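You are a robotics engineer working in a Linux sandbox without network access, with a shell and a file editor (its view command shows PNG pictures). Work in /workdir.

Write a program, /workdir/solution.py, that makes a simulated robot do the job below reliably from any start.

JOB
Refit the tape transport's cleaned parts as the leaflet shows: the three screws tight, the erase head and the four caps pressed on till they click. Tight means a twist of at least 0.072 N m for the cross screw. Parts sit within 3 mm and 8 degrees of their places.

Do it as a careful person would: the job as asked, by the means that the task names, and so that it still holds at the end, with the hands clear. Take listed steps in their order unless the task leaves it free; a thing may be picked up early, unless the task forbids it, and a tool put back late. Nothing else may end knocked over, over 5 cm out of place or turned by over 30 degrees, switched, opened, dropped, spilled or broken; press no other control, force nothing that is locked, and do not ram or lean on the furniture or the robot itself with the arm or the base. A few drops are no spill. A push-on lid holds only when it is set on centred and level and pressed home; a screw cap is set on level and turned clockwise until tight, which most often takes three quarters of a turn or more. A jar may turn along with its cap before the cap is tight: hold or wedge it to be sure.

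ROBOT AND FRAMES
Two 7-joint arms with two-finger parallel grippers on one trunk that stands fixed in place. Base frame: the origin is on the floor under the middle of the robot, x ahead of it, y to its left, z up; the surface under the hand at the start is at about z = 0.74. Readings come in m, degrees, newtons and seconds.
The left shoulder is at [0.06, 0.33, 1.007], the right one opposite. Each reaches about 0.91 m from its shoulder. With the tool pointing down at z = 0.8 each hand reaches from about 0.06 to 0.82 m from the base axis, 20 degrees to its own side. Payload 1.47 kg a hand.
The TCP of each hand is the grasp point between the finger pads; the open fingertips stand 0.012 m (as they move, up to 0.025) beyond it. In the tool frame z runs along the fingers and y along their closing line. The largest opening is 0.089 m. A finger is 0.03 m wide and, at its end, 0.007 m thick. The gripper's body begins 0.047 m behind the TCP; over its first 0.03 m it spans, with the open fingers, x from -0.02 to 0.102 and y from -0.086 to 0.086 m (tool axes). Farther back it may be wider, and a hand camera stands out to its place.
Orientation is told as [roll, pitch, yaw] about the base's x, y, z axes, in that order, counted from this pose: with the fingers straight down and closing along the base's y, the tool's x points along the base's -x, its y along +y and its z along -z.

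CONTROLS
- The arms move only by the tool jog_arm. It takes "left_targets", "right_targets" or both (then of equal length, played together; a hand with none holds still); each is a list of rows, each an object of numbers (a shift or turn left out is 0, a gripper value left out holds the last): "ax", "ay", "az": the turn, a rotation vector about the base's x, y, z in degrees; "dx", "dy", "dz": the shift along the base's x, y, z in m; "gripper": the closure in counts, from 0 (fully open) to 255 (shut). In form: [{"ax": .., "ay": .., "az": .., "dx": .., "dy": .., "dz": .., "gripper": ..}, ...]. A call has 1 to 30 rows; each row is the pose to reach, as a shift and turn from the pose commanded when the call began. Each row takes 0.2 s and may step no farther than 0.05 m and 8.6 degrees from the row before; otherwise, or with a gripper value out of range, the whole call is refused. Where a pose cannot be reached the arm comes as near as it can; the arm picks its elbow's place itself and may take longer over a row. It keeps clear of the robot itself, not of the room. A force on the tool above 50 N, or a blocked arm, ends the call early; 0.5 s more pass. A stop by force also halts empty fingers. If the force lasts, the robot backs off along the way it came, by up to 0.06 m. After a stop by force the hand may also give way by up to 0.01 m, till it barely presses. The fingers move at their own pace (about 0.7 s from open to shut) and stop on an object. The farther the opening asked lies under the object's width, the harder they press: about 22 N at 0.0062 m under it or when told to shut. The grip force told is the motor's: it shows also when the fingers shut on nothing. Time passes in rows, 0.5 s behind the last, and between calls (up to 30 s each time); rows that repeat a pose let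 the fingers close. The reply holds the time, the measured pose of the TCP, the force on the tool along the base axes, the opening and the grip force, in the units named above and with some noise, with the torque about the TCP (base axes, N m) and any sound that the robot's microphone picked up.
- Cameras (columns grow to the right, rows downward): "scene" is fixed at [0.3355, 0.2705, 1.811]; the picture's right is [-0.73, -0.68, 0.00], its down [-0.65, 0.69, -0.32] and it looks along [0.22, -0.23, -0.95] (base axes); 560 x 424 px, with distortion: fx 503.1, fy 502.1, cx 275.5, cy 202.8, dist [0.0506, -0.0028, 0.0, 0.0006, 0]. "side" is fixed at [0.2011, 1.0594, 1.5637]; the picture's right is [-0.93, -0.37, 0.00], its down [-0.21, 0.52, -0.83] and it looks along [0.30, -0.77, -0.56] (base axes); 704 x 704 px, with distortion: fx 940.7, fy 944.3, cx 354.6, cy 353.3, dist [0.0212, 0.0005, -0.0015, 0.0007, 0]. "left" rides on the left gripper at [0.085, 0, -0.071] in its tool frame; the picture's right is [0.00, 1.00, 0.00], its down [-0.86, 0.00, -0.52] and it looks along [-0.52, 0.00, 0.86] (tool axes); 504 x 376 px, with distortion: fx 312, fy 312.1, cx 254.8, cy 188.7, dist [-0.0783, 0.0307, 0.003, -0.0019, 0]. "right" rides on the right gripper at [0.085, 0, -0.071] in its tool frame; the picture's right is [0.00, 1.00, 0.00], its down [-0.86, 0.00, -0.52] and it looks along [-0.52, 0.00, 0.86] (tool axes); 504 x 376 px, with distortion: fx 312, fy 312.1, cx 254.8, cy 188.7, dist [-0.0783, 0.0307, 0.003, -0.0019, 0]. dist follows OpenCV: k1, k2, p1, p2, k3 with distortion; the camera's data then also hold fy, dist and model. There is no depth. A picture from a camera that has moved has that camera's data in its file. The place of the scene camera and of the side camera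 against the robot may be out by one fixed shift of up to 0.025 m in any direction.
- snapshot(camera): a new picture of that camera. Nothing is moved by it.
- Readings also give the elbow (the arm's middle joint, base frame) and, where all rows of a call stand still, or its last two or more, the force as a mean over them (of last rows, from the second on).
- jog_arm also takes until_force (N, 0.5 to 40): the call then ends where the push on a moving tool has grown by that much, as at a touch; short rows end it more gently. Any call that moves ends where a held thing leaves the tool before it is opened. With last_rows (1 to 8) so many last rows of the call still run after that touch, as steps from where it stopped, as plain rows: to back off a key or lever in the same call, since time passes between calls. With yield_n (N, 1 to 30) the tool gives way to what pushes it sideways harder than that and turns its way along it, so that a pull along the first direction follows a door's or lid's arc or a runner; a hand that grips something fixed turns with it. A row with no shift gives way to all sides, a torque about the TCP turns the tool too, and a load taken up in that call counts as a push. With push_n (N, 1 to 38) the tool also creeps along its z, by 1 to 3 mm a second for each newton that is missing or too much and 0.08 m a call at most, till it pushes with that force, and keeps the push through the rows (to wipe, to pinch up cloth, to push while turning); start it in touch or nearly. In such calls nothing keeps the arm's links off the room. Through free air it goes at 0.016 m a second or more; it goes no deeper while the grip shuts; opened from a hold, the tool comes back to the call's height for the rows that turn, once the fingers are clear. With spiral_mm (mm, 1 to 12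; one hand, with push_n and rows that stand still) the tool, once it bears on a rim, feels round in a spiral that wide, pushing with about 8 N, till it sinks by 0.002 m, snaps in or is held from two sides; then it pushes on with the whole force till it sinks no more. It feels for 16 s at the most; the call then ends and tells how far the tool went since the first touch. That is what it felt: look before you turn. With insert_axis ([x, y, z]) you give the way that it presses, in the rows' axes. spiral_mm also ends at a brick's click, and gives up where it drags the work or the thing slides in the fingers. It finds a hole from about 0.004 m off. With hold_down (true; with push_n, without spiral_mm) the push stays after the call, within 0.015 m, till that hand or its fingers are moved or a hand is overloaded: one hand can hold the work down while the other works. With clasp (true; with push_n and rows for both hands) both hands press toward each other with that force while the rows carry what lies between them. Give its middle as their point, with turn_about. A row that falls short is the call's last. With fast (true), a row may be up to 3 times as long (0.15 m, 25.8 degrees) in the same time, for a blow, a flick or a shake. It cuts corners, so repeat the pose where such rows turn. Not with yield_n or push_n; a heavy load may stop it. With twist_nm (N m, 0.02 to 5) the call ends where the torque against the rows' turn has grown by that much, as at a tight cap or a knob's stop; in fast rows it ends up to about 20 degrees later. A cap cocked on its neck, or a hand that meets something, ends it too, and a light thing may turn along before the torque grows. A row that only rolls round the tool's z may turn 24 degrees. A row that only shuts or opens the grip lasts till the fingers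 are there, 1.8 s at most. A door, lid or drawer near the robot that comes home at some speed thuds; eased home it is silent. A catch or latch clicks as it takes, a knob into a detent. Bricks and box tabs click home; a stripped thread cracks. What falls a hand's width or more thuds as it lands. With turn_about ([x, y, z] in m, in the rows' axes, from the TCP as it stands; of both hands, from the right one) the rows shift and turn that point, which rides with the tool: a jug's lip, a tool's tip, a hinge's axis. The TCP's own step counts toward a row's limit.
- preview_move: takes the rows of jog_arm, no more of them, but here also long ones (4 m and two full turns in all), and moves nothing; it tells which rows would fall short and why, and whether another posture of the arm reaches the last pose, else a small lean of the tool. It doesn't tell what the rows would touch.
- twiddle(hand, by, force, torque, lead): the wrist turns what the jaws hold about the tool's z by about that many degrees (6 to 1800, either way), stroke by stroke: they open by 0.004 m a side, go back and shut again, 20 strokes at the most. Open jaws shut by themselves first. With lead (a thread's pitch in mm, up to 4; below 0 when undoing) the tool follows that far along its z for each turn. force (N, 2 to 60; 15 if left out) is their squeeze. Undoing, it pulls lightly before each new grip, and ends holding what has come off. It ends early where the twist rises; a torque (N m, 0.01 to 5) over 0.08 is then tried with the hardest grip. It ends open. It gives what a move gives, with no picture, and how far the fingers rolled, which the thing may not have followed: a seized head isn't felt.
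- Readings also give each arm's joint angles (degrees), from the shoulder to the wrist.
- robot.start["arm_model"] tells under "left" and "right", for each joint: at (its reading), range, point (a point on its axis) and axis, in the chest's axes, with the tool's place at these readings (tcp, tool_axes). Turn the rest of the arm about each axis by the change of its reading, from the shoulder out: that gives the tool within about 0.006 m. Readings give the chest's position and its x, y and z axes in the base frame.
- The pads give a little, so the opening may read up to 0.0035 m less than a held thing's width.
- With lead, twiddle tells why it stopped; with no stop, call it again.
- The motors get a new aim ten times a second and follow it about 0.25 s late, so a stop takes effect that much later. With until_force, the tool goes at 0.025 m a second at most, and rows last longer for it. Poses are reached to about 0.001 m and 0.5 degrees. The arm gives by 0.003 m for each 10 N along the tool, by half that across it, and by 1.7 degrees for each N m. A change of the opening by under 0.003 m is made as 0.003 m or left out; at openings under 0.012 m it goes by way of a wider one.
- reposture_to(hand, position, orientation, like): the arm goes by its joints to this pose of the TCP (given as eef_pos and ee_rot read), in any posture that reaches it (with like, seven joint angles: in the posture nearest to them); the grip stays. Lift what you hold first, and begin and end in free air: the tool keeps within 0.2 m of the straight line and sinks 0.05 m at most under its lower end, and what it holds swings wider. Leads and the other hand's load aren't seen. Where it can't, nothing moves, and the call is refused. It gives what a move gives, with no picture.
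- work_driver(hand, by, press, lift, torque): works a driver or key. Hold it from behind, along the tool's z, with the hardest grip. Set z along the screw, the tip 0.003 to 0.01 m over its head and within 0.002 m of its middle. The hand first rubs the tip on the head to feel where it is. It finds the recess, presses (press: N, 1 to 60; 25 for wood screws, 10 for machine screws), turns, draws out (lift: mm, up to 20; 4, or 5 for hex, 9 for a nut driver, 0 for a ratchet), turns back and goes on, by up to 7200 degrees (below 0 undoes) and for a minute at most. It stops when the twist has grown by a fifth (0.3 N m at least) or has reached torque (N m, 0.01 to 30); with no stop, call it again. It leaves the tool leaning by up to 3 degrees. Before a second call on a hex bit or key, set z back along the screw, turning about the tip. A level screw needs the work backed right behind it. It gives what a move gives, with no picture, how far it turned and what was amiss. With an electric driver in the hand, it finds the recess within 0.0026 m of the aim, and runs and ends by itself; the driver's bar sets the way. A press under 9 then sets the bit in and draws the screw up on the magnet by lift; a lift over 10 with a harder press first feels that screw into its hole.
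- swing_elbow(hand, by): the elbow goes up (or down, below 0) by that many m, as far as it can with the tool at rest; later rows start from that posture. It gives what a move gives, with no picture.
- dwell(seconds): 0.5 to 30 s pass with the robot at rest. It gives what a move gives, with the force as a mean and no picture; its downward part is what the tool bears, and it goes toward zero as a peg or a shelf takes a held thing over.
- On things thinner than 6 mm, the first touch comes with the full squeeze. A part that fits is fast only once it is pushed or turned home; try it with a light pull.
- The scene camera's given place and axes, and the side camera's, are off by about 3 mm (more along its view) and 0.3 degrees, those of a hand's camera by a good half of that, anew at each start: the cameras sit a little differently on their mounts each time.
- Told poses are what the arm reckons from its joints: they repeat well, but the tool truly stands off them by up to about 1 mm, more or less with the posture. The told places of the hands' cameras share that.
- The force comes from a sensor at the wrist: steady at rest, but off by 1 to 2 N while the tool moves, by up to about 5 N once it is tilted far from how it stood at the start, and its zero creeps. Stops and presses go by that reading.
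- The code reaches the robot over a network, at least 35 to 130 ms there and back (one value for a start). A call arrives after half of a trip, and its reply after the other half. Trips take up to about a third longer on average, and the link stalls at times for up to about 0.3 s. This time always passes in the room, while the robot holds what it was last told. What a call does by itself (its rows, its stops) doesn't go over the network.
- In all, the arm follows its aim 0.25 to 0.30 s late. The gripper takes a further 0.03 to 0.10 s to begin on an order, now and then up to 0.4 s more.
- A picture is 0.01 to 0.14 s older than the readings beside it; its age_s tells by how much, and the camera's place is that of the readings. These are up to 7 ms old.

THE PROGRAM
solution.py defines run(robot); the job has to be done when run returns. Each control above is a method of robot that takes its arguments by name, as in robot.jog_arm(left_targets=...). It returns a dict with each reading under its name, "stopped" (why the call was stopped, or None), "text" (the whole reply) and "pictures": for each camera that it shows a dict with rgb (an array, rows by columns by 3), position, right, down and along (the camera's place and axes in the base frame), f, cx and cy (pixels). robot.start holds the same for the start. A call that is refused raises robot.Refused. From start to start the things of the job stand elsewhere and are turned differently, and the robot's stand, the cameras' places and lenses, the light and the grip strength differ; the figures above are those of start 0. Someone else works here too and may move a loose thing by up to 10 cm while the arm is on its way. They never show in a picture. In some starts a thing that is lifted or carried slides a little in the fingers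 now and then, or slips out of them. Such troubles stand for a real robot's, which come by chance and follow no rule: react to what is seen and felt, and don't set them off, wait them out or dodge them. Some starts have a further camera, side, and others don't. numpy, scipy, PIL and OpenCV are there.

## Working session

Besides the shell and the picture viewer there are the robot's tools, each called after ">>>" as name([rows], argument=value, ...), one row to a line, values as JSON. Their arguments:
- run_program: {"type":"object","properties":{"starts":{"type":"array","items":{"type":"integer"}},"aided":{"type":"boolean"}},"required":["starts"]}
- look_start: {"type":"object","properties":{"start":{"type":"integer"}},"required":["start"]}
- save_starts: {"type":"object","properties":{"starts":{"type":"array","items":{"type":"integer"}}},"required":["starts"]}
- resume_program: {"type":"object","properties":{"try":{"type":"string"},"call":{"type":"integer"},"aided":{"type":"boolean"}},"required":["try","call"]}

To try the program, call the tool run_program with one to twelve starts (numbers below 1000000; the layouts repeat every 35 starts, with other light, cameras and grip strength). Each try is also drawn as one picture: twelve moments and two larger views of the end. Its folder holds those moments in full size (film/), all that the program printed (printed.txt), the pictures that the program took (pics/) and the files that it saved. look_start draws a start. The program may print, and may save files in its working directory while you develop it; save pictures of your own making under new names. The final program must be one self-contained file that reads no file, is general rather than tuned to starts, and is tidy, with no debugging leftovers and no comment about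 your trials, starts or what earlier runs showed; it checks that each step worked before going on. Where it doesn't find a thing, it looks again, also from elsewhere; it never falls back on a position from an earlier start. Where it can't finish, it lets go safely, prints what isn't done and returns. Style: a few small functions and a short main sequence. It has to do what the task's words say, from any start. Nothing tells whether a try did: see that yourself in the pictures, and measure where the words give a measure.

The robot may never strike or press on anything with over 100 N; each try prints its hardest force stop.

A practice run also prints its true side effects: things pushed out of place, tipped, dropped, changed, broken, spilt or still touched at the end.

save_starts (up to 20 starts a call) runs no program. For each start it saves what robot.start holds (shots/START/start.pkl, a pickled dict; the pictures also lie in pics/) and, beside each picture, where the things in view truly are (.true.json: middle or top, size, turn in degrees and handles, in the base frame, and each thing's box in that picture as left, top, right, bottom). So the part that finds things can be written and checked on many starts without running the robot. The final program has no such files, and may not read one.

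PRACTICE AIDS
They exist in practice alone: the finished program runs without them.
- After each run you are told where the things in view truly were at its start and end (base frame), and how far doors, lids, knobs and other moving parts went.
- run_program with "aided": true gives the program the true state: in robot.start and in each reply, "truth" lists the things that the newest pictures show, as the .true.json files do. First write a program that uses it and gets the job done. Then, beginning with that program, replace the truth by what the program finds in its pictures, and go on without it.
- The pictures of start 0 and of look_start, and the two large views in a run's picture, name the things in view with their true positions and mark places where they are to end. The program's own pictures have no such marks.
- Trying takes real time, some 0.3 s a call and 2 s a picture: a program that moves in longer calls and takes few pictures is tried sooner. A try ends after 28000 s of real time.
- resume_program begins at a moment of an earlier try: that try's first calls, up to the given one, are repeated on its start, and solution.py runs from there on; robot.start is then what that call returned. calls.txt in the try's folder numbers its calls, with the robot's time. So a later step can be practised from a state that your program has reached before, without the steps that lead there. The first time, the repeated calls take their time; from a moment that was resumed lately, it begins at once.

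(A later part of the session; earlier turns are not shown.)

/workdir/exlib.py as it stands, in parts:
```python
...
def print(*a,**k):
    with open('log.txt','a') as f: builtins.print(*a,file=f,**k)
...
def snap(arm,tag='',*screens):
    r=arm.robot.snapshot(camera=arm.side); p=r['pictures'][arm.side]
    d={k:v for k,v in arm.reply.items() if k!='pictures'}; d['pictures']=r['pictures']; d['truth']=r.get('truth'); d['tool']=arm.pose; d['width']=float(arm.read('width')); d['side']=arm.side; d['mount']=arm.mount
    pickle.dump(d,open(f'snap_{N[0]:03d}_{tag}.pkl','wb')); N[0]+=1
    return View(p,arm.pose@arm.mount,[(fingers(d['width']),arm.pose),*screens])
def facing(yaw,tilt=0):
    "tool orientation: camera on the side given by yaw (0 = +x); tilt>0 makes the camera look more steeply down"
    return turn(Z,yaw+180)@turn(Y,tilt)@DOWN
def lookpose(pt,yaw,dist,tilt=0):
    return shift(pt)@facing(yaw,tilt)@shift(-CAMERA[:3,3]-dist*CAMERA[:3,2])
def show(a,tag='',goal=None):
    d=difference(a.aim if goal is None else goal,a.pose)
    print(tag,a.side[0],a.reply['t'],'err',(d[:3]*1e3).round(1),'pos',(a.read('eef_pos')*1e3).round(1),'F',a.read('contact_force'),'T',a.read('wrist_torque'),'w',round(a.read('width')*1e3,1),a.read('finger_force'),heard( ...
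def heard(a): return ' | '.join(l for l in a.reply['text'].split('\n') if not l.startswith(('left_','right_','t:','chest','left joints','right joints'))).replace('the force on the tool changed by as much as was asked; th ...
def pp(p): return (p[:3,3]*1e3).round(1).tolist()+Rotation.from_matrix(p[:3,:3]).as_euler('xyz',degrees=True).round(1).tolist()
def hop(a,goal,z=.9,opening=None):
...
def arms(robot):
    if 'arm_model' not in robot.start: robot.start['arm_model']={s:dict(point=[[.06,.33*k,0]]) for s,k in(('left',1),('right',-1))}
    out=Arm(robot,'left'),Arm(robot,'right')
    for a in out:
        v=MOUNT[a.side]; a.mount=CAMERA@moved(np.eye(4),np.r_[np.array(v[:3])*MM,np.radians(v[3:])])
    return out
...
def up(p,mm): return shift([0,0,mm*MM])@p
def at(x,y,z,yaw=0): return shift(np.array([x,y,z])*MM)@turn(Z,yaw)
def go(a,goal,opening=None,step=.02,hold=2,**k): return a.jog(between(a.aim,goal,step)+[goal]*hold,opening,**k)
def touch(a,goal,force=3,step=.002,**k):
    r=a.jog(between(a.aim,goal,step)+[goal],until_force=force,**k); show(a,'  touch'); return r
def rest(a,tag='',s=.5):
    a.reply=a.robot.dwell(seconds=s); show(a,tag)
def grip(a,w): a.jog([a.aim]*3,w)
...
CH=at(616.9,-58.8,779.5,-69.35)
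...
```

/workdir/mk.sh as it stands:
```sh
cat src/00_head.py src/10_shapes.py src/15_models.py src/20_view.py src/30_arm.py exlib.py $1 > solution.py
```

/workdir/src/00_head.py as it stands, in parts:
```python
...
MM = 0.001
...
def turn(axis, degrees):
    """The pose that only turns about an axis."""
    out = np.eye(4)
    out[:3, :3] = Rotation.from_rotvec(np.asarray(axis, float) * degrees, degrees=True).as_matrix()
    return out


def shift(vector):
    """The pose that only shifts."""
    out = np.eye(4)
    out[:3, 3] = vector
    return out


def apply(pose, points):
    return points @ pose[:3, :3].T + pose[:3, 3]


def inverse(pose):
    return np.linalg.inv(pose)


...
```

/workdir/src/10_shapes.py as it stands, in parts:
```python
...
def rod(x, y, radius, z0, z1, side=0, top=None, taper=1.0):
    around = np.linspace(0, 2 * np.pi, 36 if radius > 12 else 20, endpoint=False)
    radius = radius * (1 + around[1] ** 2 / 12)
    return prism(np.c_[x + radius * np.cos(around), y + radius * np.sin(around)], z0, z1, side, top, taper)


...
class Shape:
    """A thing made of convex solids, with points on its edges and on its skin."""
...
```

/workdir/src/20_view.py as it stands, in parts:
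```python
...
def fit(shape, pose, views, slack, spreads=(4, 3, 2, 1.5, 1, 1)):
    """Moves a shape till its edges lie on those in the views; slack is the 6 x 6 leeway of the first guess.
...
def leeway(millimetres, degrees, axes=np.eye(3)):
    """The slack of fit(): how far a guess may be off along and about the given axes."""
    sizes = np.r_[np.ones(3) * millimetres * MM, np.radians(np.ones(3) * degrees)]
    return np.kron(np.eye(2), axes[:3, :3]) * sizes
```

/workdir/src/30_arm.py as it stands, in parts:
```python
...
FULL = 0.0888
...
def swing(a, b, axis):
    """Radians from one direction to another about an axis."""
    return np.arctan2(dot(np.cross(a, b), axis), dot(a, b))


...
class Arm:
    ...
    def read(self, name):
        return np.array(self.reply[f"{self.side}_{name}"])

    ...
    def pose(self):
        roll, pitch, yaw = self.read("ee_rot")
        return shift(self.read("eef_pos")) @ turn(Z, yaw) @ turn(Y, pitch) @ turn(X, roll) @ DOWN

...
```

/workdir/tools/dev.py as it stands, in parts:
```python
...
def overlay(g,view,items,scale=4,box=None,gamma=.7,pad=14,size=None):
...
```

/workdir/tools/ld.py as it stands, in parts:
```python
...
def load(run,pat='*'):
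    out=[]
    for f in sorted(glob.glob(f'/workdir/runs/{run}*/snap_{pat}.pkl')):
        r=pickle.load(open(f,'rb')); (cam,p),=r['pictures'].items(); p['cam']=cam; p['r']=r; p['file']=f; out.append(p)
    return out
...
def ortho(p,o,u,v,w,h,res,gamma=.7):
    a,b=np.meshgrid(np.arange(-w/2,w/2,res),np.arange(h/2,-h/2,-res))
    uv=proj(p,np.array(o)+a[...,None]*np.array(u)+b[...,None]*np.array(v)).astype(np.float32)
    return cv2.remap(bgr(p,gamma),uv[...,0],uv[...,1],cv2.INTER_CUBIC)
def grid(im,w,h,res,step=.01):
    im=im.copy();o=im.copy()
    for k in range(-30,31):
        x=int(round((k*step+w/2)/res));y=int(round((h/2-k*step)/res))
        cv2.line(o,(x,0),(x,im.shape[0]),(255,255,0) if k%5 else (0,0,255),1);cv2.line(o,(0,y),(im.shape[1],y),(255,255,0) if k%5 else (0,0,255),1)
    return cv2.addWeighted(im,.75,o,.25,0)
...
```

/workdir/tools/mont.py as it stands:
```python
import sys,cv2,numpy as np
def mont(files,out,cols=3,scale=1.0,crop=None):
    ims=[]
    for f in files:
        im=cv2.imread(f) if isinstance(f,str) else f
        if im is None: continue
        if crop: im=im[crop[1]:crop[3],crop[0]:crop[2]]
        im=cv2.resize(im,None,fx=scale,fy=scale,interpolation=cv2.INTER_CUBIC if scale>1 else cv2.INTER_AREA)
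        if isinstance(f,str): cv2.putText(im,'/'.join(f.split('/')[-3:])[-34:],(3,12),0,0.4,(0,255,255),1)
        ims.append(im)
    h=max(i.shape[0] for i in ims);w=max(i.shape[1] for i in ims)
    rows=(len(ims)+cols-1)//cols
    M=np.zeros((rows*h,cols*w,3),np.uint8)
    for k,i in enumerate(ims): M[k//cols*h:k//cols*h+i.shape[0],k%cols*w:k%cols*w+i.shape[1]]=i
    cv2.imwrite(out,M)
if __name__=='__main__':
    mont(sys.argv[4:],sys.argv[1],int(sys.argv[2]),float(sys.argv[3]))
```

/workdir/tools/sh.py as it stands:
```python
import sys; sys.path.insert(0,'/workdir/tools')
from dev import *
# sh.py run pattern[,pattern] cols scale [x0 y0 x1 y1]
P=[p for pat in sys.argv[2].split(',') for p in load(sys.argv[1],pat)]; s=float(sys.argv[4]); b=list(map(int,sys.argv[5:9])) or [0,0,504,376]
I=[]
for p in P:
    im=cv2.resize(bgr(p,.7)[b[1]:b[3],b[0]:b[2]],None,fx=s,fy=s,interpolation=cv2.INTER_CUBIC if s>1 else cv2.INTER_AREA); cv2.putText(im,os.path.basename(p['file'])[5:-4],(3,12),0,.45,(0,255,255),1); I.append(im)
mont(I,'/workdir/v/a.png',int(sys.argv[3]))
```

>>> resume_program(try="009_start0", call=82)

```text
start 0: the program ran to its end; ended at 277 s after 65 calls; force stops 0; side effects: none; picture: runs/013_start0/film.png
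truly, at the start (base frame, m): tape transport chassis middle [0.617, -0.059, 0.781], turned -69.0 degrees; thrust washer middle [0.613, 0.13, 0.756], turned -90.0 degrees; supply reel table middle [0.703, 0.13, 0.759], turned -90.0 degrees; thrust washer middle [0.613, 0.19, 0.756], turned -90.0 degrees; take-up reel table middle [0.735, 0.245, 0.759], turned -172.0 degrees; idler wheel middle [0.605, 0.317, 0.754], turned -103.0 degrees; pinch roller middle [0.555, 0.257, 0.758], turned -121.0 degrees; guide roller middle [0.496, 0.17, 0.759], turned 86.0 degrees; guide roller middle [0.533, 0.14, 0.759], turned -141.0 degrees; guide roller middle [0.49, 0.273, 0.759], turned 42.0 degrees; head drum middle [0.596, 0.424, 0.746], turned 125.0 degrees; audio head middle [0.784, -0.156, 0.756], turned -55.0 degrees; retaining cap middle [0.684, -0.458, 0.753], turned 41.0 degrees; retaining cap middle [0.752, -0.434, 0.753], turned -28.0 degrees; retaining cap middle [0.645, -0.337, 0.753], turned 158.0 degrees; retaining cap middle [0.603, -0.504, 0.745], turned -23.0 degrees
truly, at the end (base frame, m): tape transport chassis middle [0.617, -0.059, 0.781], turned -69.0 degrees; thrust washer middle [0.613, 0.13, 0.756], turned -90.0 degrees; supply reel table middle [0.703, 0.13, 0.759], turned -90.0 degrees; thrust washer middle [0.613, 0.19, 0.756], turned -90.0 degrees; take-up reel table middle [0.735, 0.245, 0.759], turned -172.0 degrees; idler wheel middle [0.605, 0.317, 0.754], turned -103.0 degrees; pinch roller middle [0.555, 0.257, 0.758], turned -121.0 degrees; guide roller middle [0.496, 0.17, 0.759], turned 86.0 degrees; guide roller middle [0.533, 0.14, 0.759], turned -141.0 degrees; guide roller middle [0.49, 0.273, 0.759], turned 42.0 degrees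; head drum middle [0.649, -0.025, 0.802], turned -69.0 degrees; audio head middle [0.685, -0.084, 0.802], turned -81.0 degrees; retaining cap middle [0.684, -0.458, 0.753], turned 41.0 degrees; retaining cap middle [0.752, -0.434, 0.753], turned -28.0 degrees; retaining cap middle [0.645, -0.337, 0.753], turned 158.0 degrees; retaining cap middle [0.603, -0.504, 0.745], turned -23.0 degrees
```

```bash
cd /workdir && cat runs/013_start0/log.txt; python tools/sh.py 013 '*_shover,*_sin,*_sfree,*_stands' 5 2.2 185 140 325 300
```

```text
screw [644.3, -441.7, 750.0, 0.1, 82.8, 137.0] 0.3
head [ 631.4791 -429.6698  752.194 ] 136.88051563249493
NO REACH [622.6, -421.4, 793.2, 180.0, -60.0, -43.1] (array([   0.8341,   27.2218,    0.    ,  125.4208, -118.3268,   43.0649,  152.1592]), np.float64(0.4082385426287431))
  touch r 181.5 err [0. 0. 0.] pos [ 622.6 -422.1  773.9] F [-2.3  0.3 -1.3] T [-0.2  -0.38  0.18] w 15.6 0.0 stopped in row 13 (right hand): FORCE
 touch dz 0.6576951545868015
grip r 183.0 err [ 0.  -0.1  0. ] pos [ 622.6 -422.2  773.9] F [-2.4  0.4 -1.9] T [-0.18 -0.37  0.18] w 8.7 22.1 
 inhand [ 0.4  -0.    0.04] [ 0.   0.2 -0. ] 0.26
 inhand [-0.19  0.05  0.1 ] [ 0.  -0.2 -0. ] 0.35
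 chassis [617.2, -58.8, 779.5, -0.0, 0.0, -69.3] 0.42
  align 0 [-0.1 -0.2]
  touch r 196.2 err [-0.1 -0.2 -0.1] pos [636.6  10.3 831.6] F [-0.8  0.8 -1. ] T [-0.16 -0.13  0.04] w 8.7 22.1 
 depth 8.053203107219131
screw [640.4, -467.9, 750.1, -0.0, 83.0, 164.6] 0.09
head [ 623.5095 -463.2468  752.2699] 164.57547195136902
NO REACH [611.8, -460.0, 793.2, 180.0, -60.0, -15.4] (array([ -12.7045,   24.0628,    0.    ,  129.0971, -175.6963,   33.206 ,  177.7578]), np.float64(0.39199835749889317))
  touch r 223.1 err [0. 0. 0.] pos [ 612.1 -460.1  773.4] F [-2.  -0.2 -0.9] T [-0.02 -0.32  0.07] w 16.1 0.0 stopped in row 13 (right hand): FORCE
 touch dz 0.15769515458674555
grip r 224.5 err [0. 0. 0.] pos [ 612.1 -460.1  773.4] F [-1.8 -0.1 -1.2] T [-0.02 -0.3   0.06] w 0.0 17.6 
 inhand [ 0.  0. -0.] [-0.  0.  0.] 0.0
 inhand [-0.  0. -0.] [ 0.  0. -0.] 0.0
 chassis [616.9, -58.4, 779.6, -0.0, -0.0, -69.3] 0.41
  align 2 [0.2 0.1]
  touch r 238.8 err [-0.   0.3  0.2] pos [ 687.1 -115.9  821.9] F [ 0.  -0.2  0.4] T [-0.01  0.01  0.  ] w 0.0 18.3 
 depth 7.790482482568861
```

View /workdir/v/a.png

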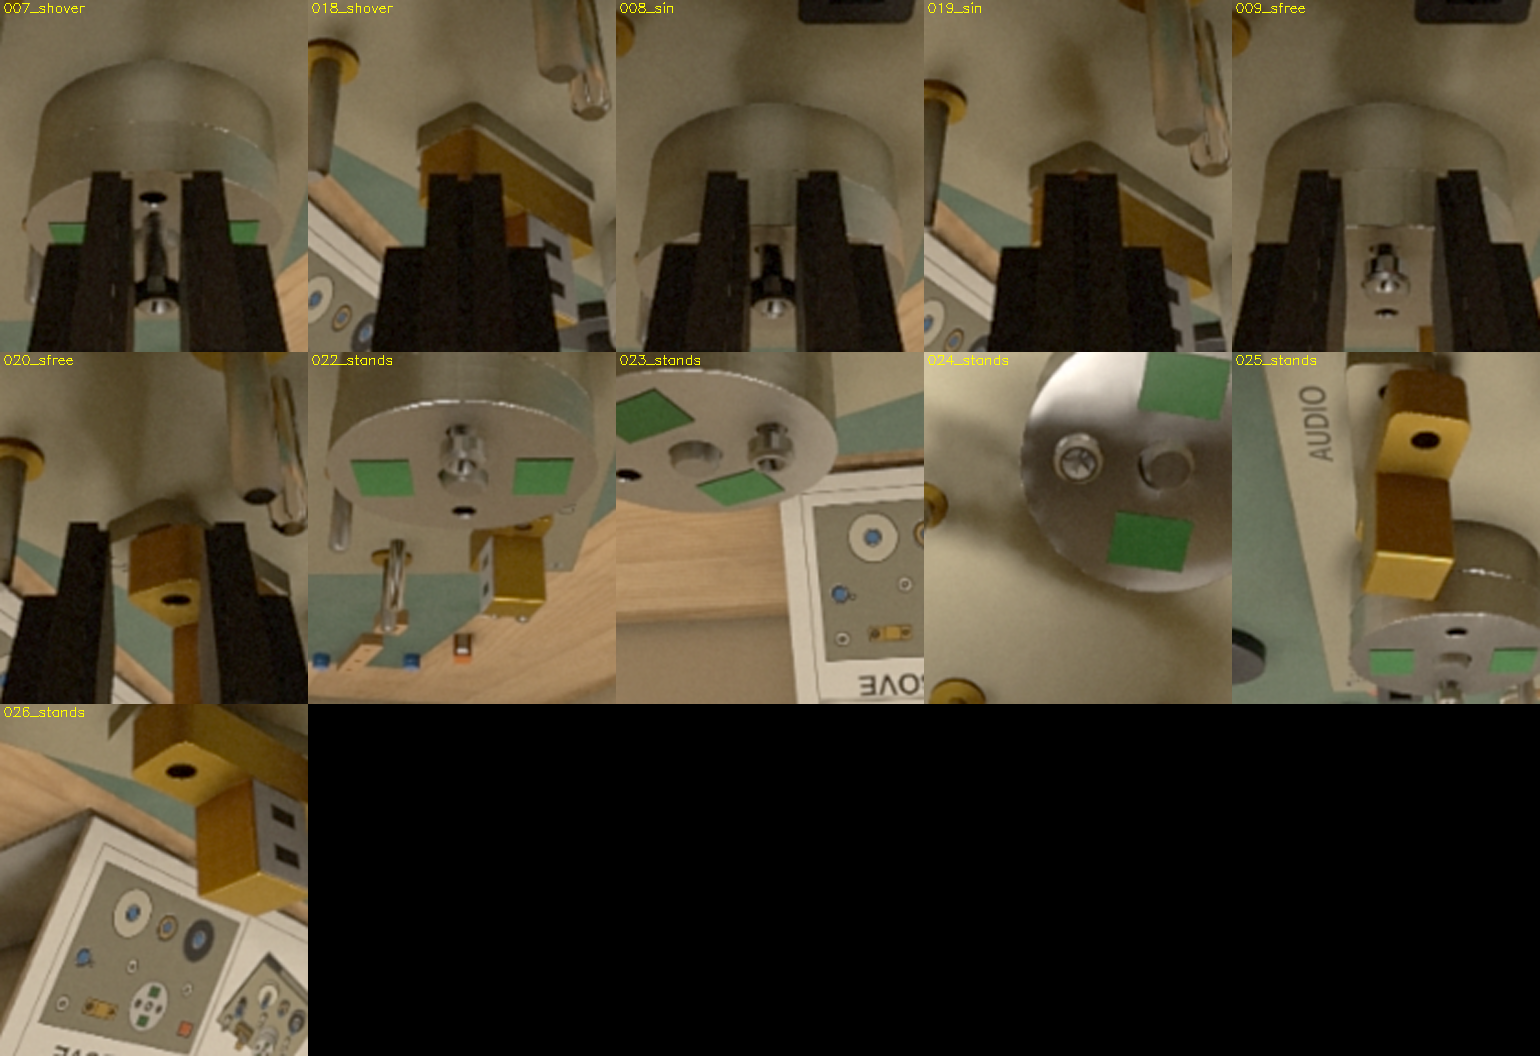

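```bash
cd /workdir && cat >> tools/dev.py <<'E'
def env():
    g={}
    for n in ('src/00_head','src/10_shapes','src/15_models','src/20_view','src/30_arm','exlib'): exec(compile(open(f'/workdir/{n}.py').read(),n,'exec'),g)
    g.pop('print'); return g
def view(g,p,*screens):
    r=p['r']; return g['View'](p,r['tool']@r['mount'],[(g['fingers'](r['width']),r['tool']),*screens])
E
cat > /tmp/t2.py <<'E'
import sys; sys.path.insert(0,'/workdir/tools')
from dev import *
g=env(); globals().update(g)
P=load('013','*_screw')[3:]; I=[]
for p in P:
    v=view(g,p); q=dict(p,position=v.eye,right=v.pose[:3,0],down=v.pose[:3,1],along=v.pose[:3,2])
    I.append(grid(ortho(q,(.63,-.46,.751),(1,0,0),(0,1,0),.08,.08,.0002),.08,.08,.0002))
P=load('013','*_stands')[:3]; V=[view(g,p) for p in P]
for z in (14,15,16,17,18):
    po,q=fit(Shape([rod(0,0,4.35,0,3.3)],.7),CH@at(-38,42,16+z),V,leeway(np.array([.5,.5,1]),.1),(3,2,1.5,1,1)); print(z,pp(inverse(CH)@po),q)
I+=[overlay(g,v,[(Shape([rod(0,0,4.35,0,3.3)],1),po)],size=400,pad=22) for v in V]
mont(I,'/workdir/v/a.png',3)
E
python /tmp/t2.py; sed -n '100,116p' runs/013_start0/calls.txt; head -3 runs/013_start0/calls.txt; wc -l runs/013_start0/calls.txt
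```

```text
14 [-38.0, 42.1, 31.0, -0.0, 0.0, 0.0] 0.42784901075921883
15 [-38.0, 42.1, 31.1, -0.0, 0.0, 0.0] 0.4319098181362649
16 [-38.0, 42.1, 31.2, -0.0, -0.0, 0.0] 0.42952843319017436
17 [-38.0, 42.1, 31.5, -0.0, -0.0, 0.0] 0.38527515572660703
18 [-37.9, 42.0, 33.5, 0.0, 0.0, 0.0] 0.2971618797535006
100 192.1 s jog_arm
101 192.1 s snapshot
102 193.5 s jog_arm
103 196.2 s jog_arm
104 196.3 s snapshot
105 197.7 s jog_arm
106 197.8 s snapshot
107 199.2 s jog_arm
108 199.3 s snapshot
109 201.0 s jog_arm
110 205.2 s jog_arm
111 205.2 s snapshot
112 209.6 s jog_arm
113 209.7 s snapshot
114 214.1 s jog_arm
115 214.1 s snapshot
116 219.8 s jog_arm
1 1.8 s jog_arm
2 6.0 s reposture_to
3 7.1 s jog_arm
147 runs/013_start0/calls.txt
```

View /workdir/v/a.png

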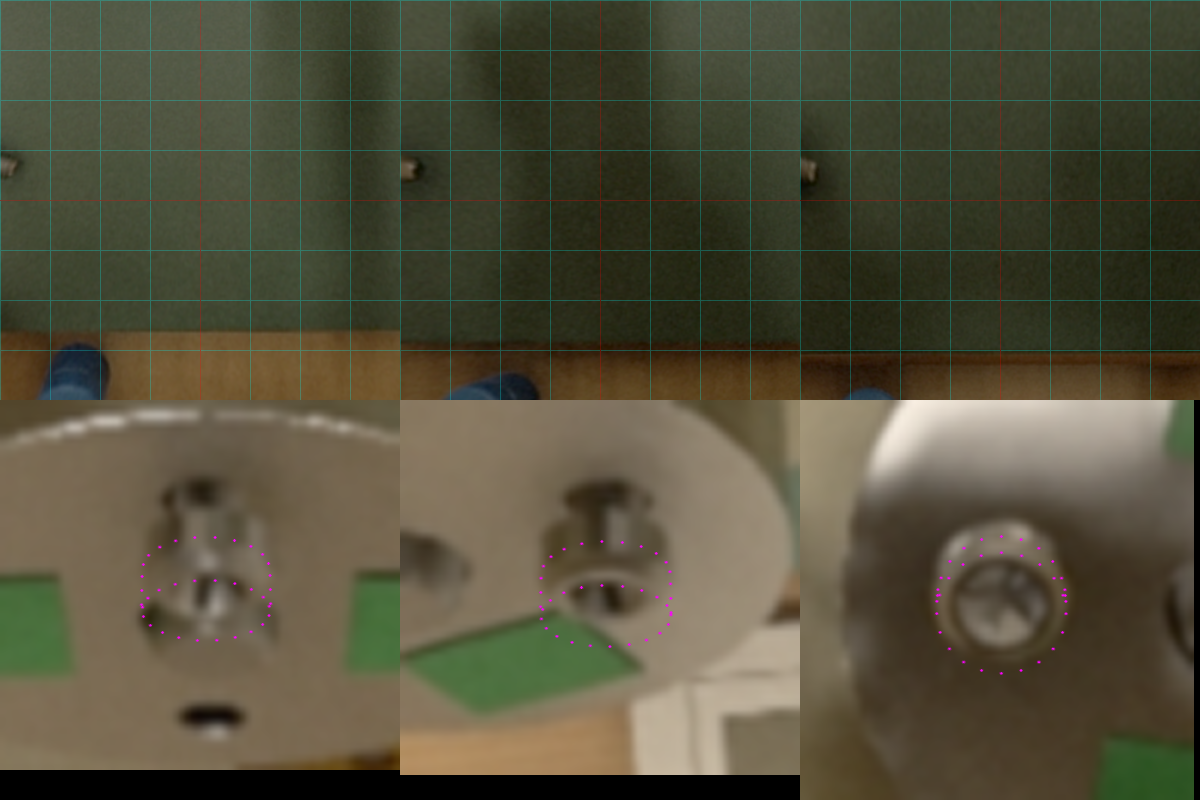

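```bash
cd /workdir && cat > ex6.py <<'E'
def orbit(a,p,deg,step=8,opening=None,**k):
    n=int(np.ceil(abs(deg)/step)); rows=[dict(az=deg*(i+1)/n) for i in range(n)]; rows.append(rows[-1])
    if opening is not None:
        for r in rows: r['gripper']=int(round(255*(1-opening/FULL)))
    goal=shift(p)@turn(Z,deg)@shift(-p)@a.aim
    a.reply=a.robot.jog_arm(**{a.side+'_targets':rows},turn_about=(p-a.aim[:3,3]).tolist(),**k)
    a.aim=a.pose if a.reply['stopped'] else goal
def twist(a,p): return a.read('wrist_torque')[2]+np.cross(a.pose[:3,3]-p,a.read('contact_force'))[2]
def run(robot):
    L,R=arms(robot)
    p=apply(CH,np.array([-38,42,28.6])*MM)
    pose=lambda yaw: shift(p)@facing(yaw)@shift([.010,0,-.0249])
    hop(R,up(pose(160),10),.86,.0125); snap(R,'over'); rest(R,'free'); touch(R,up(pose(160),-2),2,.001); print('touch dz',(R.pose[2,3]-pose(160)[2,3])*1e3)
    for i in range(14):
        go(R,pose(160),.0125,hold=1); t0=twist(R,p); grip(R,0); show(R,'grip')
        orbit(R,p,-100,twist_nm=.1); show(R,'turned'); print(' twist %.3f'%(twist(R,p)-t0),'yaw',R.read('ee_rot')[2])
        stop=R.reply['stopped']
        if stop: rest(R,'rest'); print(' twist %.3f'%(twist(R,p)-t0))
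        grip(R,.0125)
        if i%3==0 or stop: snap(R,'turned')
        back=np.degrees(swing(R.aim[:3,0],pose(160)[:3,0],Z)); orbit(R,p,back)
    go(R,up(R.aim,30))
    for y,t in ((110,-30),(170,-30),(30,10)): hop(R,lookpose(p,y,.13,t),.9,FULL); snap(R,'stands')
E
sh mk.sh ex6.py
```

```text
(no output)
```

>>> resume_program(try="013_start0", call=107)

```text
start 0: the program ran to its end; ended at 371 s after 87 calls; force stops 0; side effects: none; picture: runs/014_start0/film.png
truly, at the start (base frame, m): tape transport chassis middle [0.617, -0.059, 0.781], turned -69.0 degrees; thrust washer middle [0.613, 0.13, 0.756], turned -90.0 degrees; supply reel table middle [0.703, 0.13, 0.759], turned -90.0 degrees; thrust washer middle [0.613, 0.19, 0.756], turned -90.0 degrees; take-up reel table middle [0.735, 0.245, 0.759], turned -172.0 degrees; idler wheel middle [0.605, 0.317, 0.754], turned -103.0 degrees; pinch roller middle [0.555, 0.257, 0.758], turned -121.0 degrees; guide roller middle [0.496, 0.17, 0.759], turned 86.0 degrees; guide roller middle [0.533, 0.14, 0.759], turned -141.0 degrees; guide roller middle [0.49, 0.273, 0.759], turned 42.0 degrees; head drum middle [0.596, 0.424, 0.746], turned 125.0 degrees; audio head middle [0.784, -0.156, 0.756], turned -55.0 degrees; retaining cap middle [0.684, -0.458, 0.753], turned 41.0 degrees; retaining cap middle [0.752, -0.434, 0.753], turned -28.0 degrees; retaining cap middle [0.645, -0.337, 0.753], turned 158.0 degrees; retaining cap middle [0.603, -0.504, 0.745], turned -23.0 degrees
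truly, at the end (base frame, m): tape transport chassis middle [0.617, -0.059, 0.781], turned -69.0 degrees; thrust washer middle [0.613, 0.13, 0.756], turned -90.0 degrees; supply reel table middle [0.703, 0.13, 0.759], turned -90.0 degrees; thrust washer middle [0.613, 0.19, 0.756], turned -90.0 degrees; take-up reel table middle [0.735, 0.245, 0.759], turned -172.0 degrees; idler wheel middle [0.605, 0.317, 0.754], turned -103.0 degrees; pinch roller middle [0.555, 0.257, 0.758], turned -121.0 degrees; guide roller middle [0.496, 0.17, 0.759], turned 86.0 degrees; guide roller middle [0.533, 0.14, 0.759], turned -141.0 degrees; guide roller middle [0.49, 0.273, 0.759], turned 42.0 degrees; head drum middle [0.649, -0.025, 0.802], turned -68.0 degrees; audio head middle [0.688, -0.084, 0.802], turned -69.0 degrees; retaining cap middle [0.684, -0.458, 0.753], turned 41.0 degrees; retaining cap middle [0.752, -0.434, 0.753], turned -28.0 degrees; retaining cap middle [0.603, -0.504, 0.745], turned -23.0 degrees; erase head middle [0.78, -0.392, 0.749], turned -74.0 degrees
```

```bash
cd /workdir && cat runs/014_start0/log.txt; python tools/sh.py 014 '*_over,*_turned,*_stands' 5 2.2 185 140 325 300
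```

```text
free r 203.7 err [-0.2  0.3  0.5] pos [633.2  -4.7 843.5] F [ 0.2  0.3 -0.3] T [-0.05  0.02  0.01] w 12.0 0.0 
  touch r 207.1 err [0. 0. 0.] pos [633.1  -4.8 833. ] F [-0.1  0.1  0.4] T [-0.05  0.02  0.01] w 12.0 0.4 stopped in row 14 (right hand): FORCE
touch dz 0.0
grip r 209.5 err [-0.3  0.2 -0.1] pos [633.1  -4.8 832.9] F [-0.2 -0.1 -0.3] T [-0.03  0.01  0.01] w 8.7 21.4 
turned r 212.7 err [0. 0. 0.] pos [642.3   1.7 832.6] F [-0.7  1.6 -0.1] T [-0.07  0.   -0.05] w 8.7 22.1 stopped in row 10 (right hand): the torque grew by the amount asked; the commanded pose is now the measured one
 twist -0.050 yaw -86.9
rest r 213.7 err [0. 0. 0.] pos [642.3   1.7 832.6] F [-0.5  1.  -0.3] T [-0.06 -0.03 -0.04] w 8.7 21.9 
 twist -0.042
grip r 220.1 err [-0.2  0.2  0.1] pos [633.2  -4.8 833.1] F [ 0.   0.2 -0.3] T [-0.05  0.    0.01] w 8.7 21.8 
turned r 223.4 err [0.1 0.3 0. ] pos [647.9   0.5 833. ] F [ 0.6  0.9 -0.2] T [-0.08  0.01  0.01] w 8.7 21.6 
 twist 0.001 yaw -119.8
grip r 230.5 err [ 0.1 -0.3  0.1] pos [633.5  -5.3 833.1] F [-0.3 -0.7 -0.1] T [-0.07  0.02 -0.01] w 8.7 21.9 
turned r 233.9 err [-0.2 -0.2  0. ] pos [647.6  -0.  833. ] F [ 0.2 -0.6 -0.2] T [0.   0.02 0.02] w 8.7 22.0 
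 twist 0.018 yaw -119.6
grip r 240.9 err [-0.3  0.1  0. ] pos [633.1  -4.9 833. ] F [-0.4  0.  -0.4] T [-0.08 -0.04 -0.01] w 9.2 21.7 
turned r 244.7 err [ 0.1  0.1 -0.1] pos [647.9   0.3 832.9] F [ 1.1  0.2 -0.2] T [-0.02  0.    0.  ] w 9.2 21.4 
 twist -0.004 yaw -119.7
grip r 251.8 err [ 0.1 -0.3 -0.2] pos [633.5  -5.3 832.8] F [ 0.1  0.3 -0.2] T [-0.03 -0.01  0.  ] w 8.7 22.3 
turned r 255.2 err [-0.2 -0.  -0.3] pos [647.6   0.2 832.7] F [-2.1 -1.9  0.6] T [-0.01 -0.02 -0.01] w 8.7 22.0 
 twist 0.001 yaw -119.6
grip r 262.3 err [-0.5  0.2  0.2] pos [632.9  -4.8 833.2] F [ 0.8  1.5 -0.4] T [-0.06  0.01  0.02] w 8.7 22.2 
turned r 265.6 err [ 0.1  0.4 -0.1] pos [647.9   0.6 832.9] F [ 0.   1.2 -0.4] T [-0.03  0.01  0.  ] w 8.7 22.3 
 twist 0.009 yaw -119.7
grip r 272.7 err [-0.1 -0.2  0.1] pos [633.3  -5.2 833.1] F [ 0.2  0.5 -0.4] T [-0.1  -0.01  0.01] w 9.2 22.4 
turned r 276.1 err [-0.1 -0.   0. ] pos [647.7   0.2 833. ] F [ 1.3  1.4 -0.2] T [-0.05 -0.01 -0.01] w 9.2 22.4 
 twist -0.011 yaw -119.5
grip r 283.2 err [-0.1  0.3  0.3] pos [633.3  -4.7 833.3] F [ 0.4  0.6 -0.2] T [-0.05 -0.02  0.  ] w 8.7 21.4 
turned r 286.6 err [-0.  -0.1  0.1] pos [647.8   0.1 833.1] F [ 0.9  1.4 -0.5] T [-0.01 -0.04  0.  ] w 8.7 22.1 
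 twist -0.000 yaw -119.8
grip r 293.6 err [-0.5  0.1  0.3] pos [632.9  -4.9 833.3] F [-0.6 -0.2  0.4] T [-0.02 -0.01  0.  ] w 8.7 21.8 
turned r 297.0 err [0.1 0.2 0.3] pos [647.9   0.4 833.3] F [ 1.3  1.5 -0.3] T [-0.03  0.01 -0.01] w 8.7 21.9 
 twist -0.010 yaw -119.5
grip r 304.1 err [-0.5  0.1 -0.1] pos [632.9  -4.9 832.9] F [ 0.2  0.2 -0.3] T [-0.08 -0.01 -0.01] w 8.7 21.8 
turned r 307.8 err [-0.   0.1  0.1] pos [647.8   0.3 833.1] F [ 1.3  0.3 -0.4] T [-0.01 -0.05  0.  ] w 8.7 21.7 
 twist -0.007 yaw -119.8
grip r 315.1 err [-0.8  0.2  0.2] pos [632.6  -4.8 833.2] F [ 0.1 -0.1 -0.6] T [-0.08  0.04 -0.01] w 8.7 21.6 
turned r 318.5 err [0.1 0.4 0.1] pos [647.9   0.6 833.1] F [ 2.8  2.4 -0.3] T [-0.03 -0.03  0.  ] w 8.7 22.1 
 twist -0.010 yaw -119.8
grip r 325.6 err [-0.5 -0.1 -0.2] pos [632.9  -5.1 832.8] F [ 0.6  1.  -0.4] T [-0.01 -0.02  0.01] w 8.7 22.1 
turned r 328.9 err [-0.  -0.1 -0.1] pos [647.8   0.1 832.9] F [ 0.5  1.  -0.3] T [-0.01 -0.03 -0.01] w 8.7 21.6 
 twist -0.005 yaw -119.9
grip r 336.0 err [-0.8  0.1 -0.2] pos [632.6  -4.9 832.8] F [ 0.1  0.1 -0.4] T [-0.06  0.02  0.  ] w 8.7 22.4 
turned r 339.5 err [-0.   0.4  0. ] pos [647.8   0.6 833. ] F [ 2.2  2.9 -0.5] T [ 0.   -0.03  0.02] w 8.7 22.4 
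 twist 0.019 yaw -119.9
grip r 346.6 err [-0.9  0.   0.1] pos [632.5  -5.  833.1] F [ 0.6  0.6 -0.4] T [-0.02  0.01  0.  ] w 8.7 21.8 
turned r 350.4 err [-0.1 -0.   0.3] pos [647.7   0.2 833.3] F [ 3.7  2.3 -0.5] T [ 0.08 -0.02  0.03] w 8.7 22.2 
 twist 0.012 yaw -119.9
```

View /workdir/v/a.png

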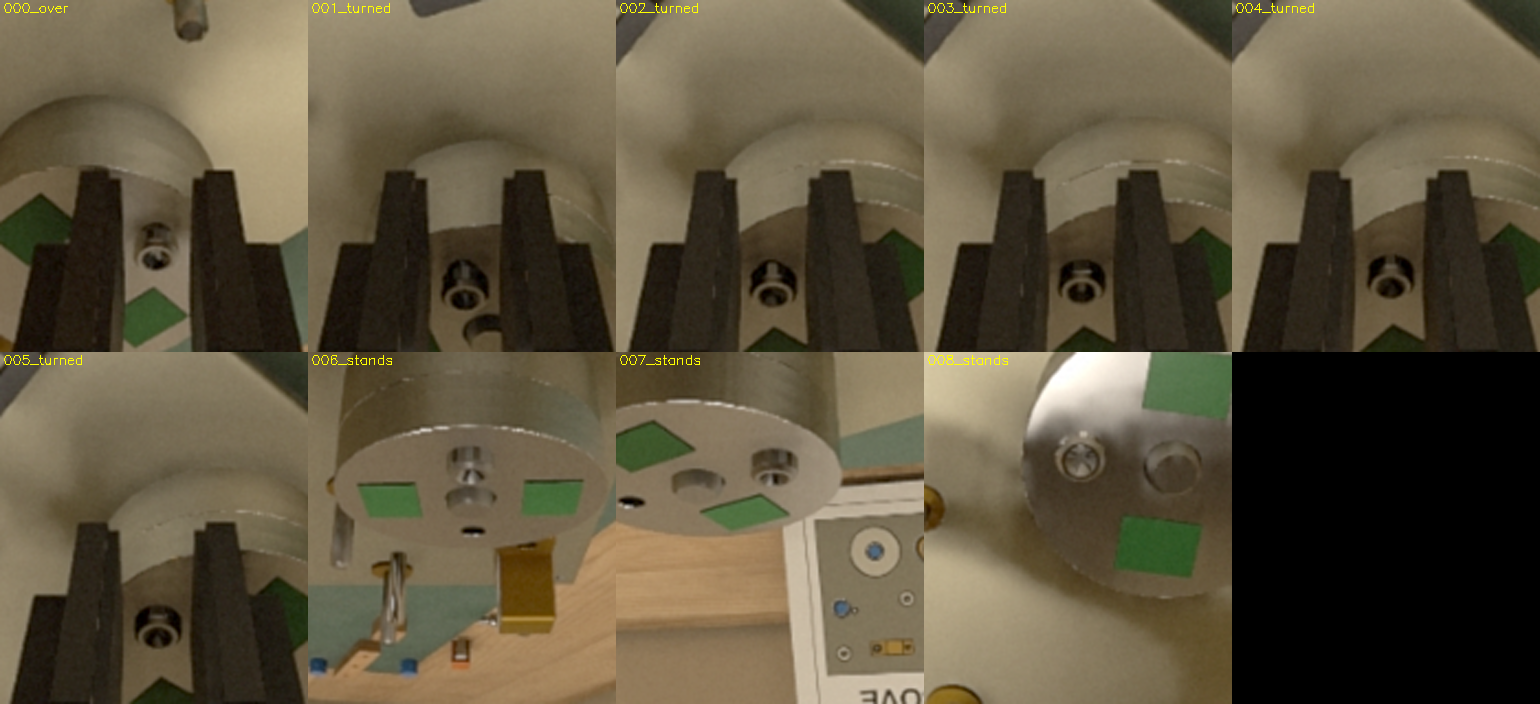

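```bash
cd /workdir && cat >> tools/dev.py <<'E'
def side(g,p,point,w=.02,h=.016,res=.00005,gamma=.7):
    "picture projected on the upright plane through a point that faces the camera"
    v=view(g,p); q=dict(p,position=v.eye,right=v.pose[:3,0],down=v.pose[:3,1],along=v.pose[:3,2])
    u=g['unit'](np.cross(point-v.eye,[0,0,1])); return grid(ortho(q,point,u,(0,0,1),w,h,res,gamma),w,h,res,.001)
E
cat > /tmp/t2.py <<'E'
import sys; sys.path.insert(0,'/workdir/tools')
from dev import *
g=env(); globals().update(g)
I=[side(g,p,apply(CH,np.array([-38,42,30])*MM),.02,.02) for r in sys.argv[1:] for p in load(r,'*_stands')[:2]]
mont(I,'/workdir/v/a.png',4)
E
python /tmp/t2.py 013 014; tail -9 runs/014_start0/calls.txt
```

```text
186 351.7 s jog_arm
187 355.1 s jog_arm
188 356.5 s jog_arm
189 360.2 s jog_arm
190 360.3 s snapshot
191 364.5 s jog_arm
192 364.6 s snapshot
193 370.6 s jog_arm
194 370.8 s snapshot
```

View /workdir/v/a.png

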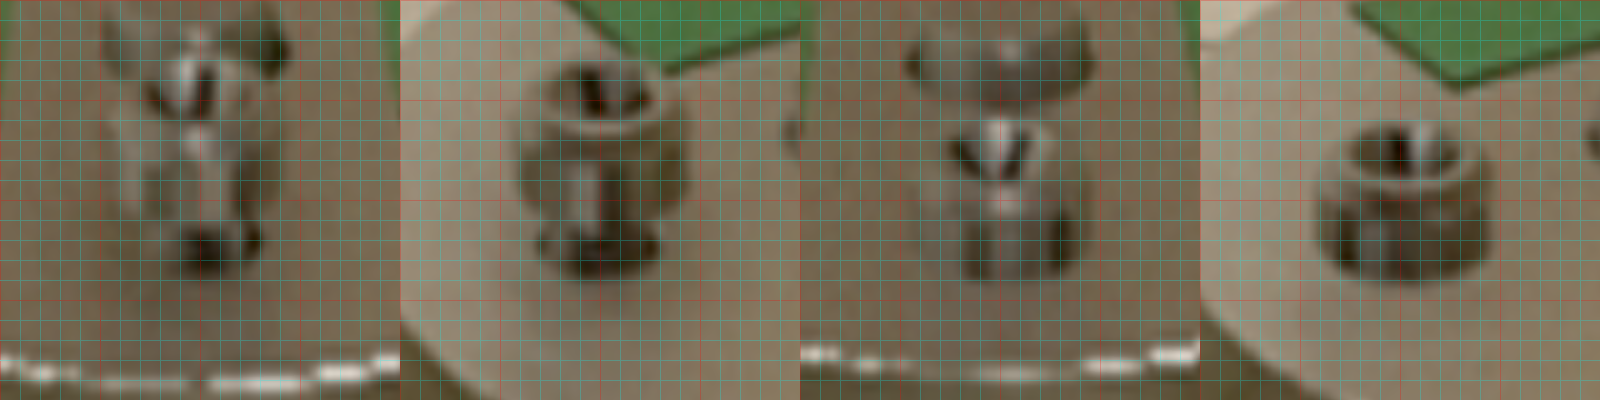

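```bash
cd /workdir && python - <<'E'
s=open('ex6.py').read()
s=s[:s.index('def run')]
open('exturn.py','w').write(s)
open('ex6.py','w').write(s+'''def run(robot):
    L,R=arms(robot)
    p=apply(CH,np.array([-38,42,28.6])*MM)
    pose=lambda yaw: shift(p)@facing(yaw)@shift([.010,0,-.0249])
    for i in range(7):
        go(R,pose(160),.0125,hold=1); grip(R,0); t0=twist(R,p); row=[]
        for k in range(5):
            orbit(R,p,-20); R.reply=robot.dwell(seconds=.5); row.append('%.3f(%.1f,%.1f)'%(twist(R,p)-t0,R.read('width')*1e3,np.linalg.norm(R.read('contact_force')[:2]))+heard(R))
        print(i,*row)
        grip(R,.0125); snap(R,'turned')
        orbit(R,p,100)
    go(R,up(R.aim,30))
    for y,t in ((110,-30),(170,-30)): hop(R,lookpose(p,y,.13,t),.9,FULL); snap(R,'stands')
''')
E
sh mk.sh ex6.py
```

```text
(no output)
```

>>> resume_program(try="014_start0", call=187)

```text
start 0: the program ran to its end; ended at 502 s after 110 calls; force stops 0; side effects: none; picture: runs/015_start0/film.png
truly, at the start (base frame, m): tape transport chassis middle [0.617, -0.059, 0.781], turned -69.0 degrees; thrust washer middle [0.613, 0.13, 0.756], turned -90.0 degrees; supply reel table middle [0.703, 0.13, 0.759], turned -90.0 degrees; thrust washer middle [0.613, 0.19, 0.756], turned -90.0 degrees; take-up reel table middle [0.735, 0.245, 0.759], turned -172.0 degrees; idler wheel middle [0.605, 0.317, 0.754], turned -103.0 degrees; pinch roller middle [0.555, 0.257, 0.758], turned -121.0 degrees; guide roller middle [0.496, 0.17, 0.759], turned 86.0 degrees; guide roller middle [0.533, 0.14, 0.759], turned -141.0 degrees; guide roller middle [0.49, 0.273, 0.759], turned 42.0 degrees; head drum middle [0.596, 0.424, 0.746], turned 125.0 degrees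; audio head middle [0.784, -0.156, 0.756], turned -55.0 degrees; retaining cap middle [0.684, -0.458, 0.753], turned 41.0 degrees; retaining cap middle [0.752, -0.434, 0.753], turned -28.0 degrees; retaining cap middle [0.645, -0.337, 0.753], turned 158.0 degrees; retaining cap middle [0.603, -0.504, 0.745], turned -23.0 degrees
truly, at the end (base frame, m): tape transport chassis middle [0.617, -0.059, 0.781], turned -69.0 degrees; thrust washer middle [0.613, 0.13, 0.756], turned -90.0 degrees; supply reel table middle [0.703, 0.13, 0.759], turned -90.0 degrees; thrust washer middle [0.613, 0.19, 0.756], turned -90.0 degrees; take-up reel table middle [0.735, 0.245, 0.759], turned -172.0 degrees; idler wheel middle [0.605, 0.317, 0.754], turned -103.0 degrees; pinch roller middle [0.555, 0.257, 0.758], turned -121.0 degrees; guide roller middle [0.496, 0.17, 0.759], turned 86.0 degrees; guide roller middle [0.533, 0.14, 0.759], turned -141.0 degrees; guide roller middle [0.49, 0.273, 0.759], turned 42.0 degrees; head drum middle [0.649, -0.025, 0.802], turned -70.0 degrees; audio head middle [0.689, -0.083, 0.802], turned -69.0 degrees; retaining cap middle [0.684, -0.458, 0.753], turned 41.0 degrees; retaining cap middle [0.752, -0.434, 0.753], turned -28.0 degrees; retaining cap middle [0.645, -0.337, 0.753], turned 158.0 degrees; retaining cap middle [0.603, -0.504, 0.745], turned -23.0 degrees
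```

```bash
cd /workdir && cat runs/015_start0/log.txt; python /tmp/t2.py 014 015
```

```text
0 -0.013(8.7,1.3) -0.020(8.7,2.0) -0.005(8.7,0.3) 0.005(8.7,2.3) 0.002(8.7,0.9)
1 0.016(8.7,0.8) -0.007(8.7,2.1) 0.018(8.7,2.5) 0.005(8.7,2.8) 0.002(8.7,1.0)
2 0.014(8.7,0.6) -0.009(8.7,0.6) 0.003(8.7,0.4) -0.016(8.7,0.3) -0.019(8.7,0.4)
3 0.023(8.7,0.6) -0.004(8.7,2.6) 0.014(8.7,2.6) -0.002(8.7,1.8) -0.011(8.7,2.7)
4 0.026(8.7,2.6) 0.001(8.7,1.5) -0.008(8.7,0.4) -0.009(8.7,1.3) -0.003(8.7,0.8)
5 0.011(8.7,3.2) -0.017(8.7,1.0) -0.006(8.7,0.2) -0.031(8.7,1.2) -0.019(8.7,0.5)
6 -0.033(8.7,2.2) -0.019(8.7,3.3) -0.018(8.7,2.5) -0.026(8.7,3.4) -0.027(8.7,2.6)
```

View /workdir/v/a.png

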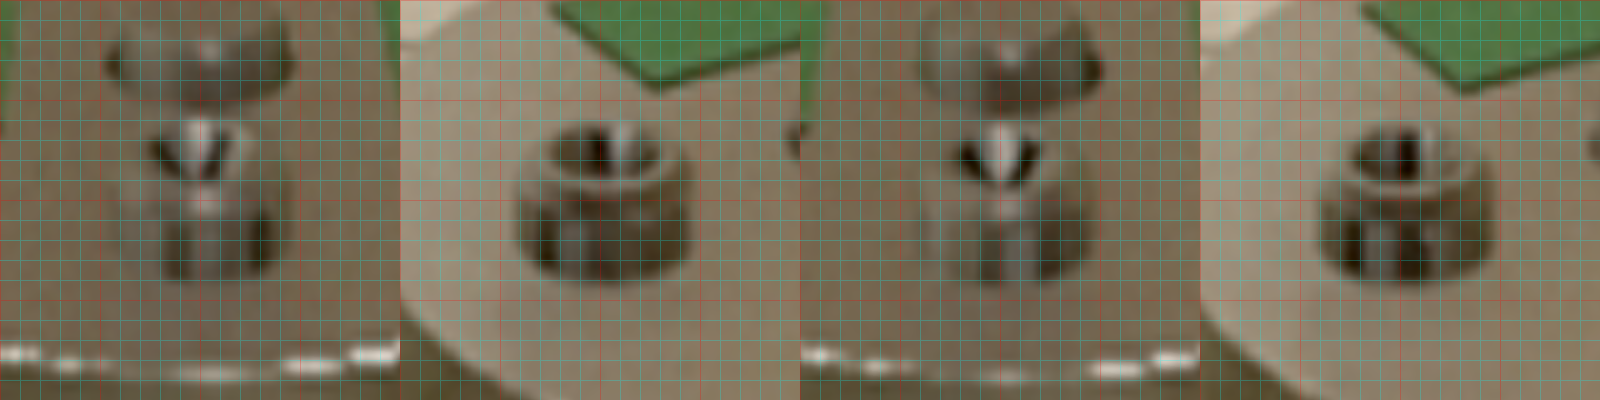

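```bash
cd /workdir && cat > /tmp/t3.py <<'E'
import sys; sys.path.insert(0,'/workdir/tools')
from dev import *
g=env(); globals().update(g)
I=[side(g,p,apply(CH,np.array([-38,42,30])*MM),.013,.02,gamma=.45) for r in sys.argv[1:] for p in load(r,'*_turned')]
mont(I,'/workdir/v/a.png',6)
E
python /tmp/t3.py 014 015
```

```text
(no output)
```

View /workdir/v/a.png

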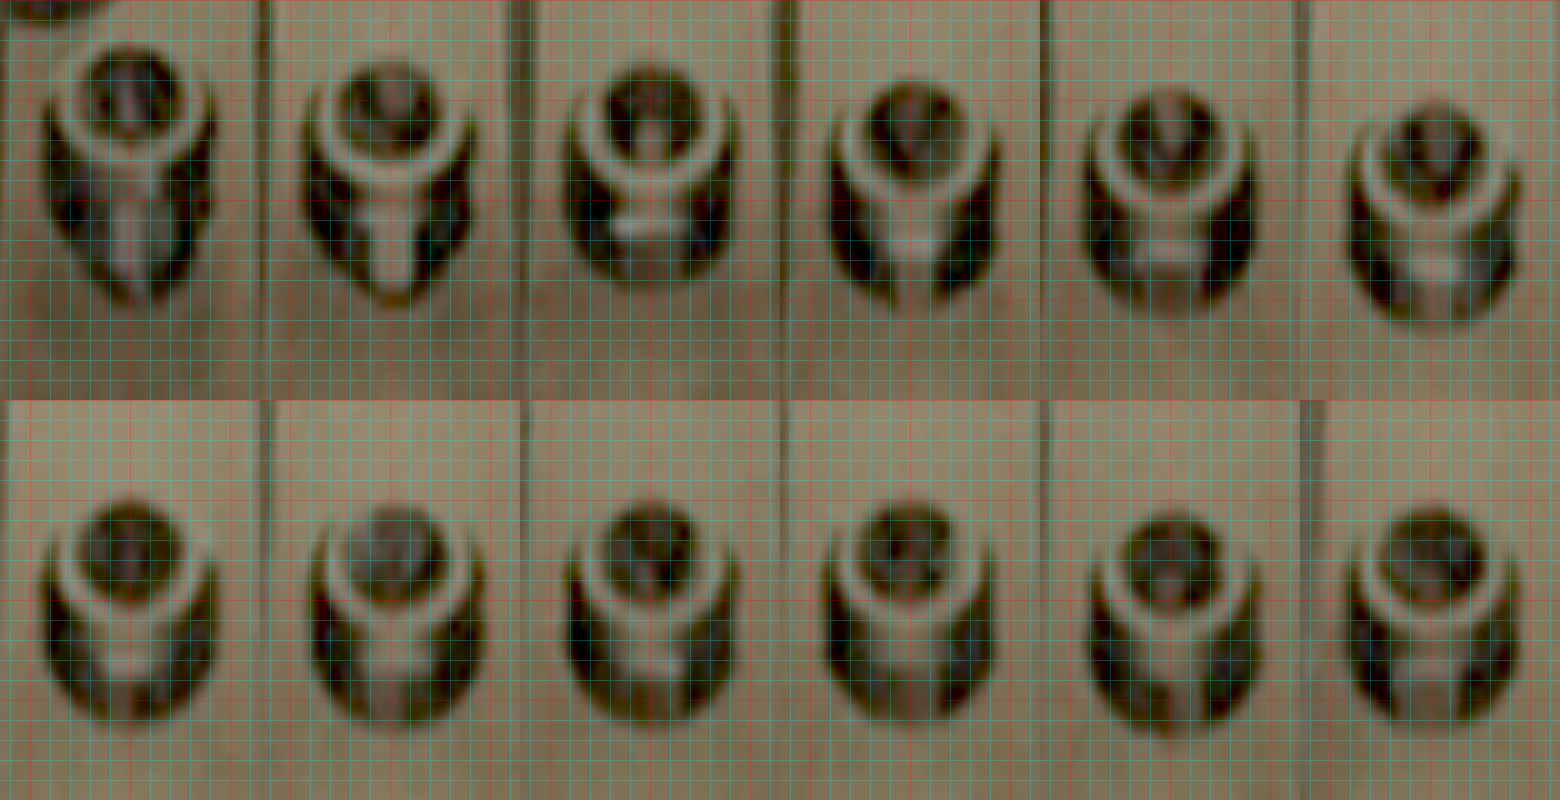

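```bash
cd /workdir && tail -7 runs/015_start0/calls.txt | head -3; cat exturn.py > ex6.py; cat >> ex6.py <<'E'
def run(robot):
    L,R=arms(robot)
    p=apply(CH,np.array([-38,42,28.6])*MM)
    pose=lambda yaw: shift(p)@facing(yaw)@shift([.010,0,-.0249])
    top=lookpose(p,30,.118,31)
    for i in range(3):
        hop(R,top,.87,.04); snap(R,'top')
        hop(R,up(pose(130),10),.87,.0125); go(R,pose(130)); grip(R,0); orbit(R,p,-30); rest(R,'screw'); grip(R,.0125)
    hop(R,top,.87,.04); snap(R,'top')
    p=apply(CH,np.array([28,6,18])*MM)
    hop(R,up(pose(110)@shift([-.01,0,0]),20),.87,.0125); go(R,pose(110)@shift([-.01,0,0])); grip(R,0); rest(R,'post')
    for k in range(3): orbit(R,p,-10); rest(R,'post')
    for k in range(3): orbit(R,p,10); rest(R,'post')
    grip(R,.0125); go(R,up(R.aim,30))
E
sh mk.sh ex6.py
```

```text
291 489.0 s snapshot
292 492.4 s jog_arm
293 493.7 s jog_arm
```

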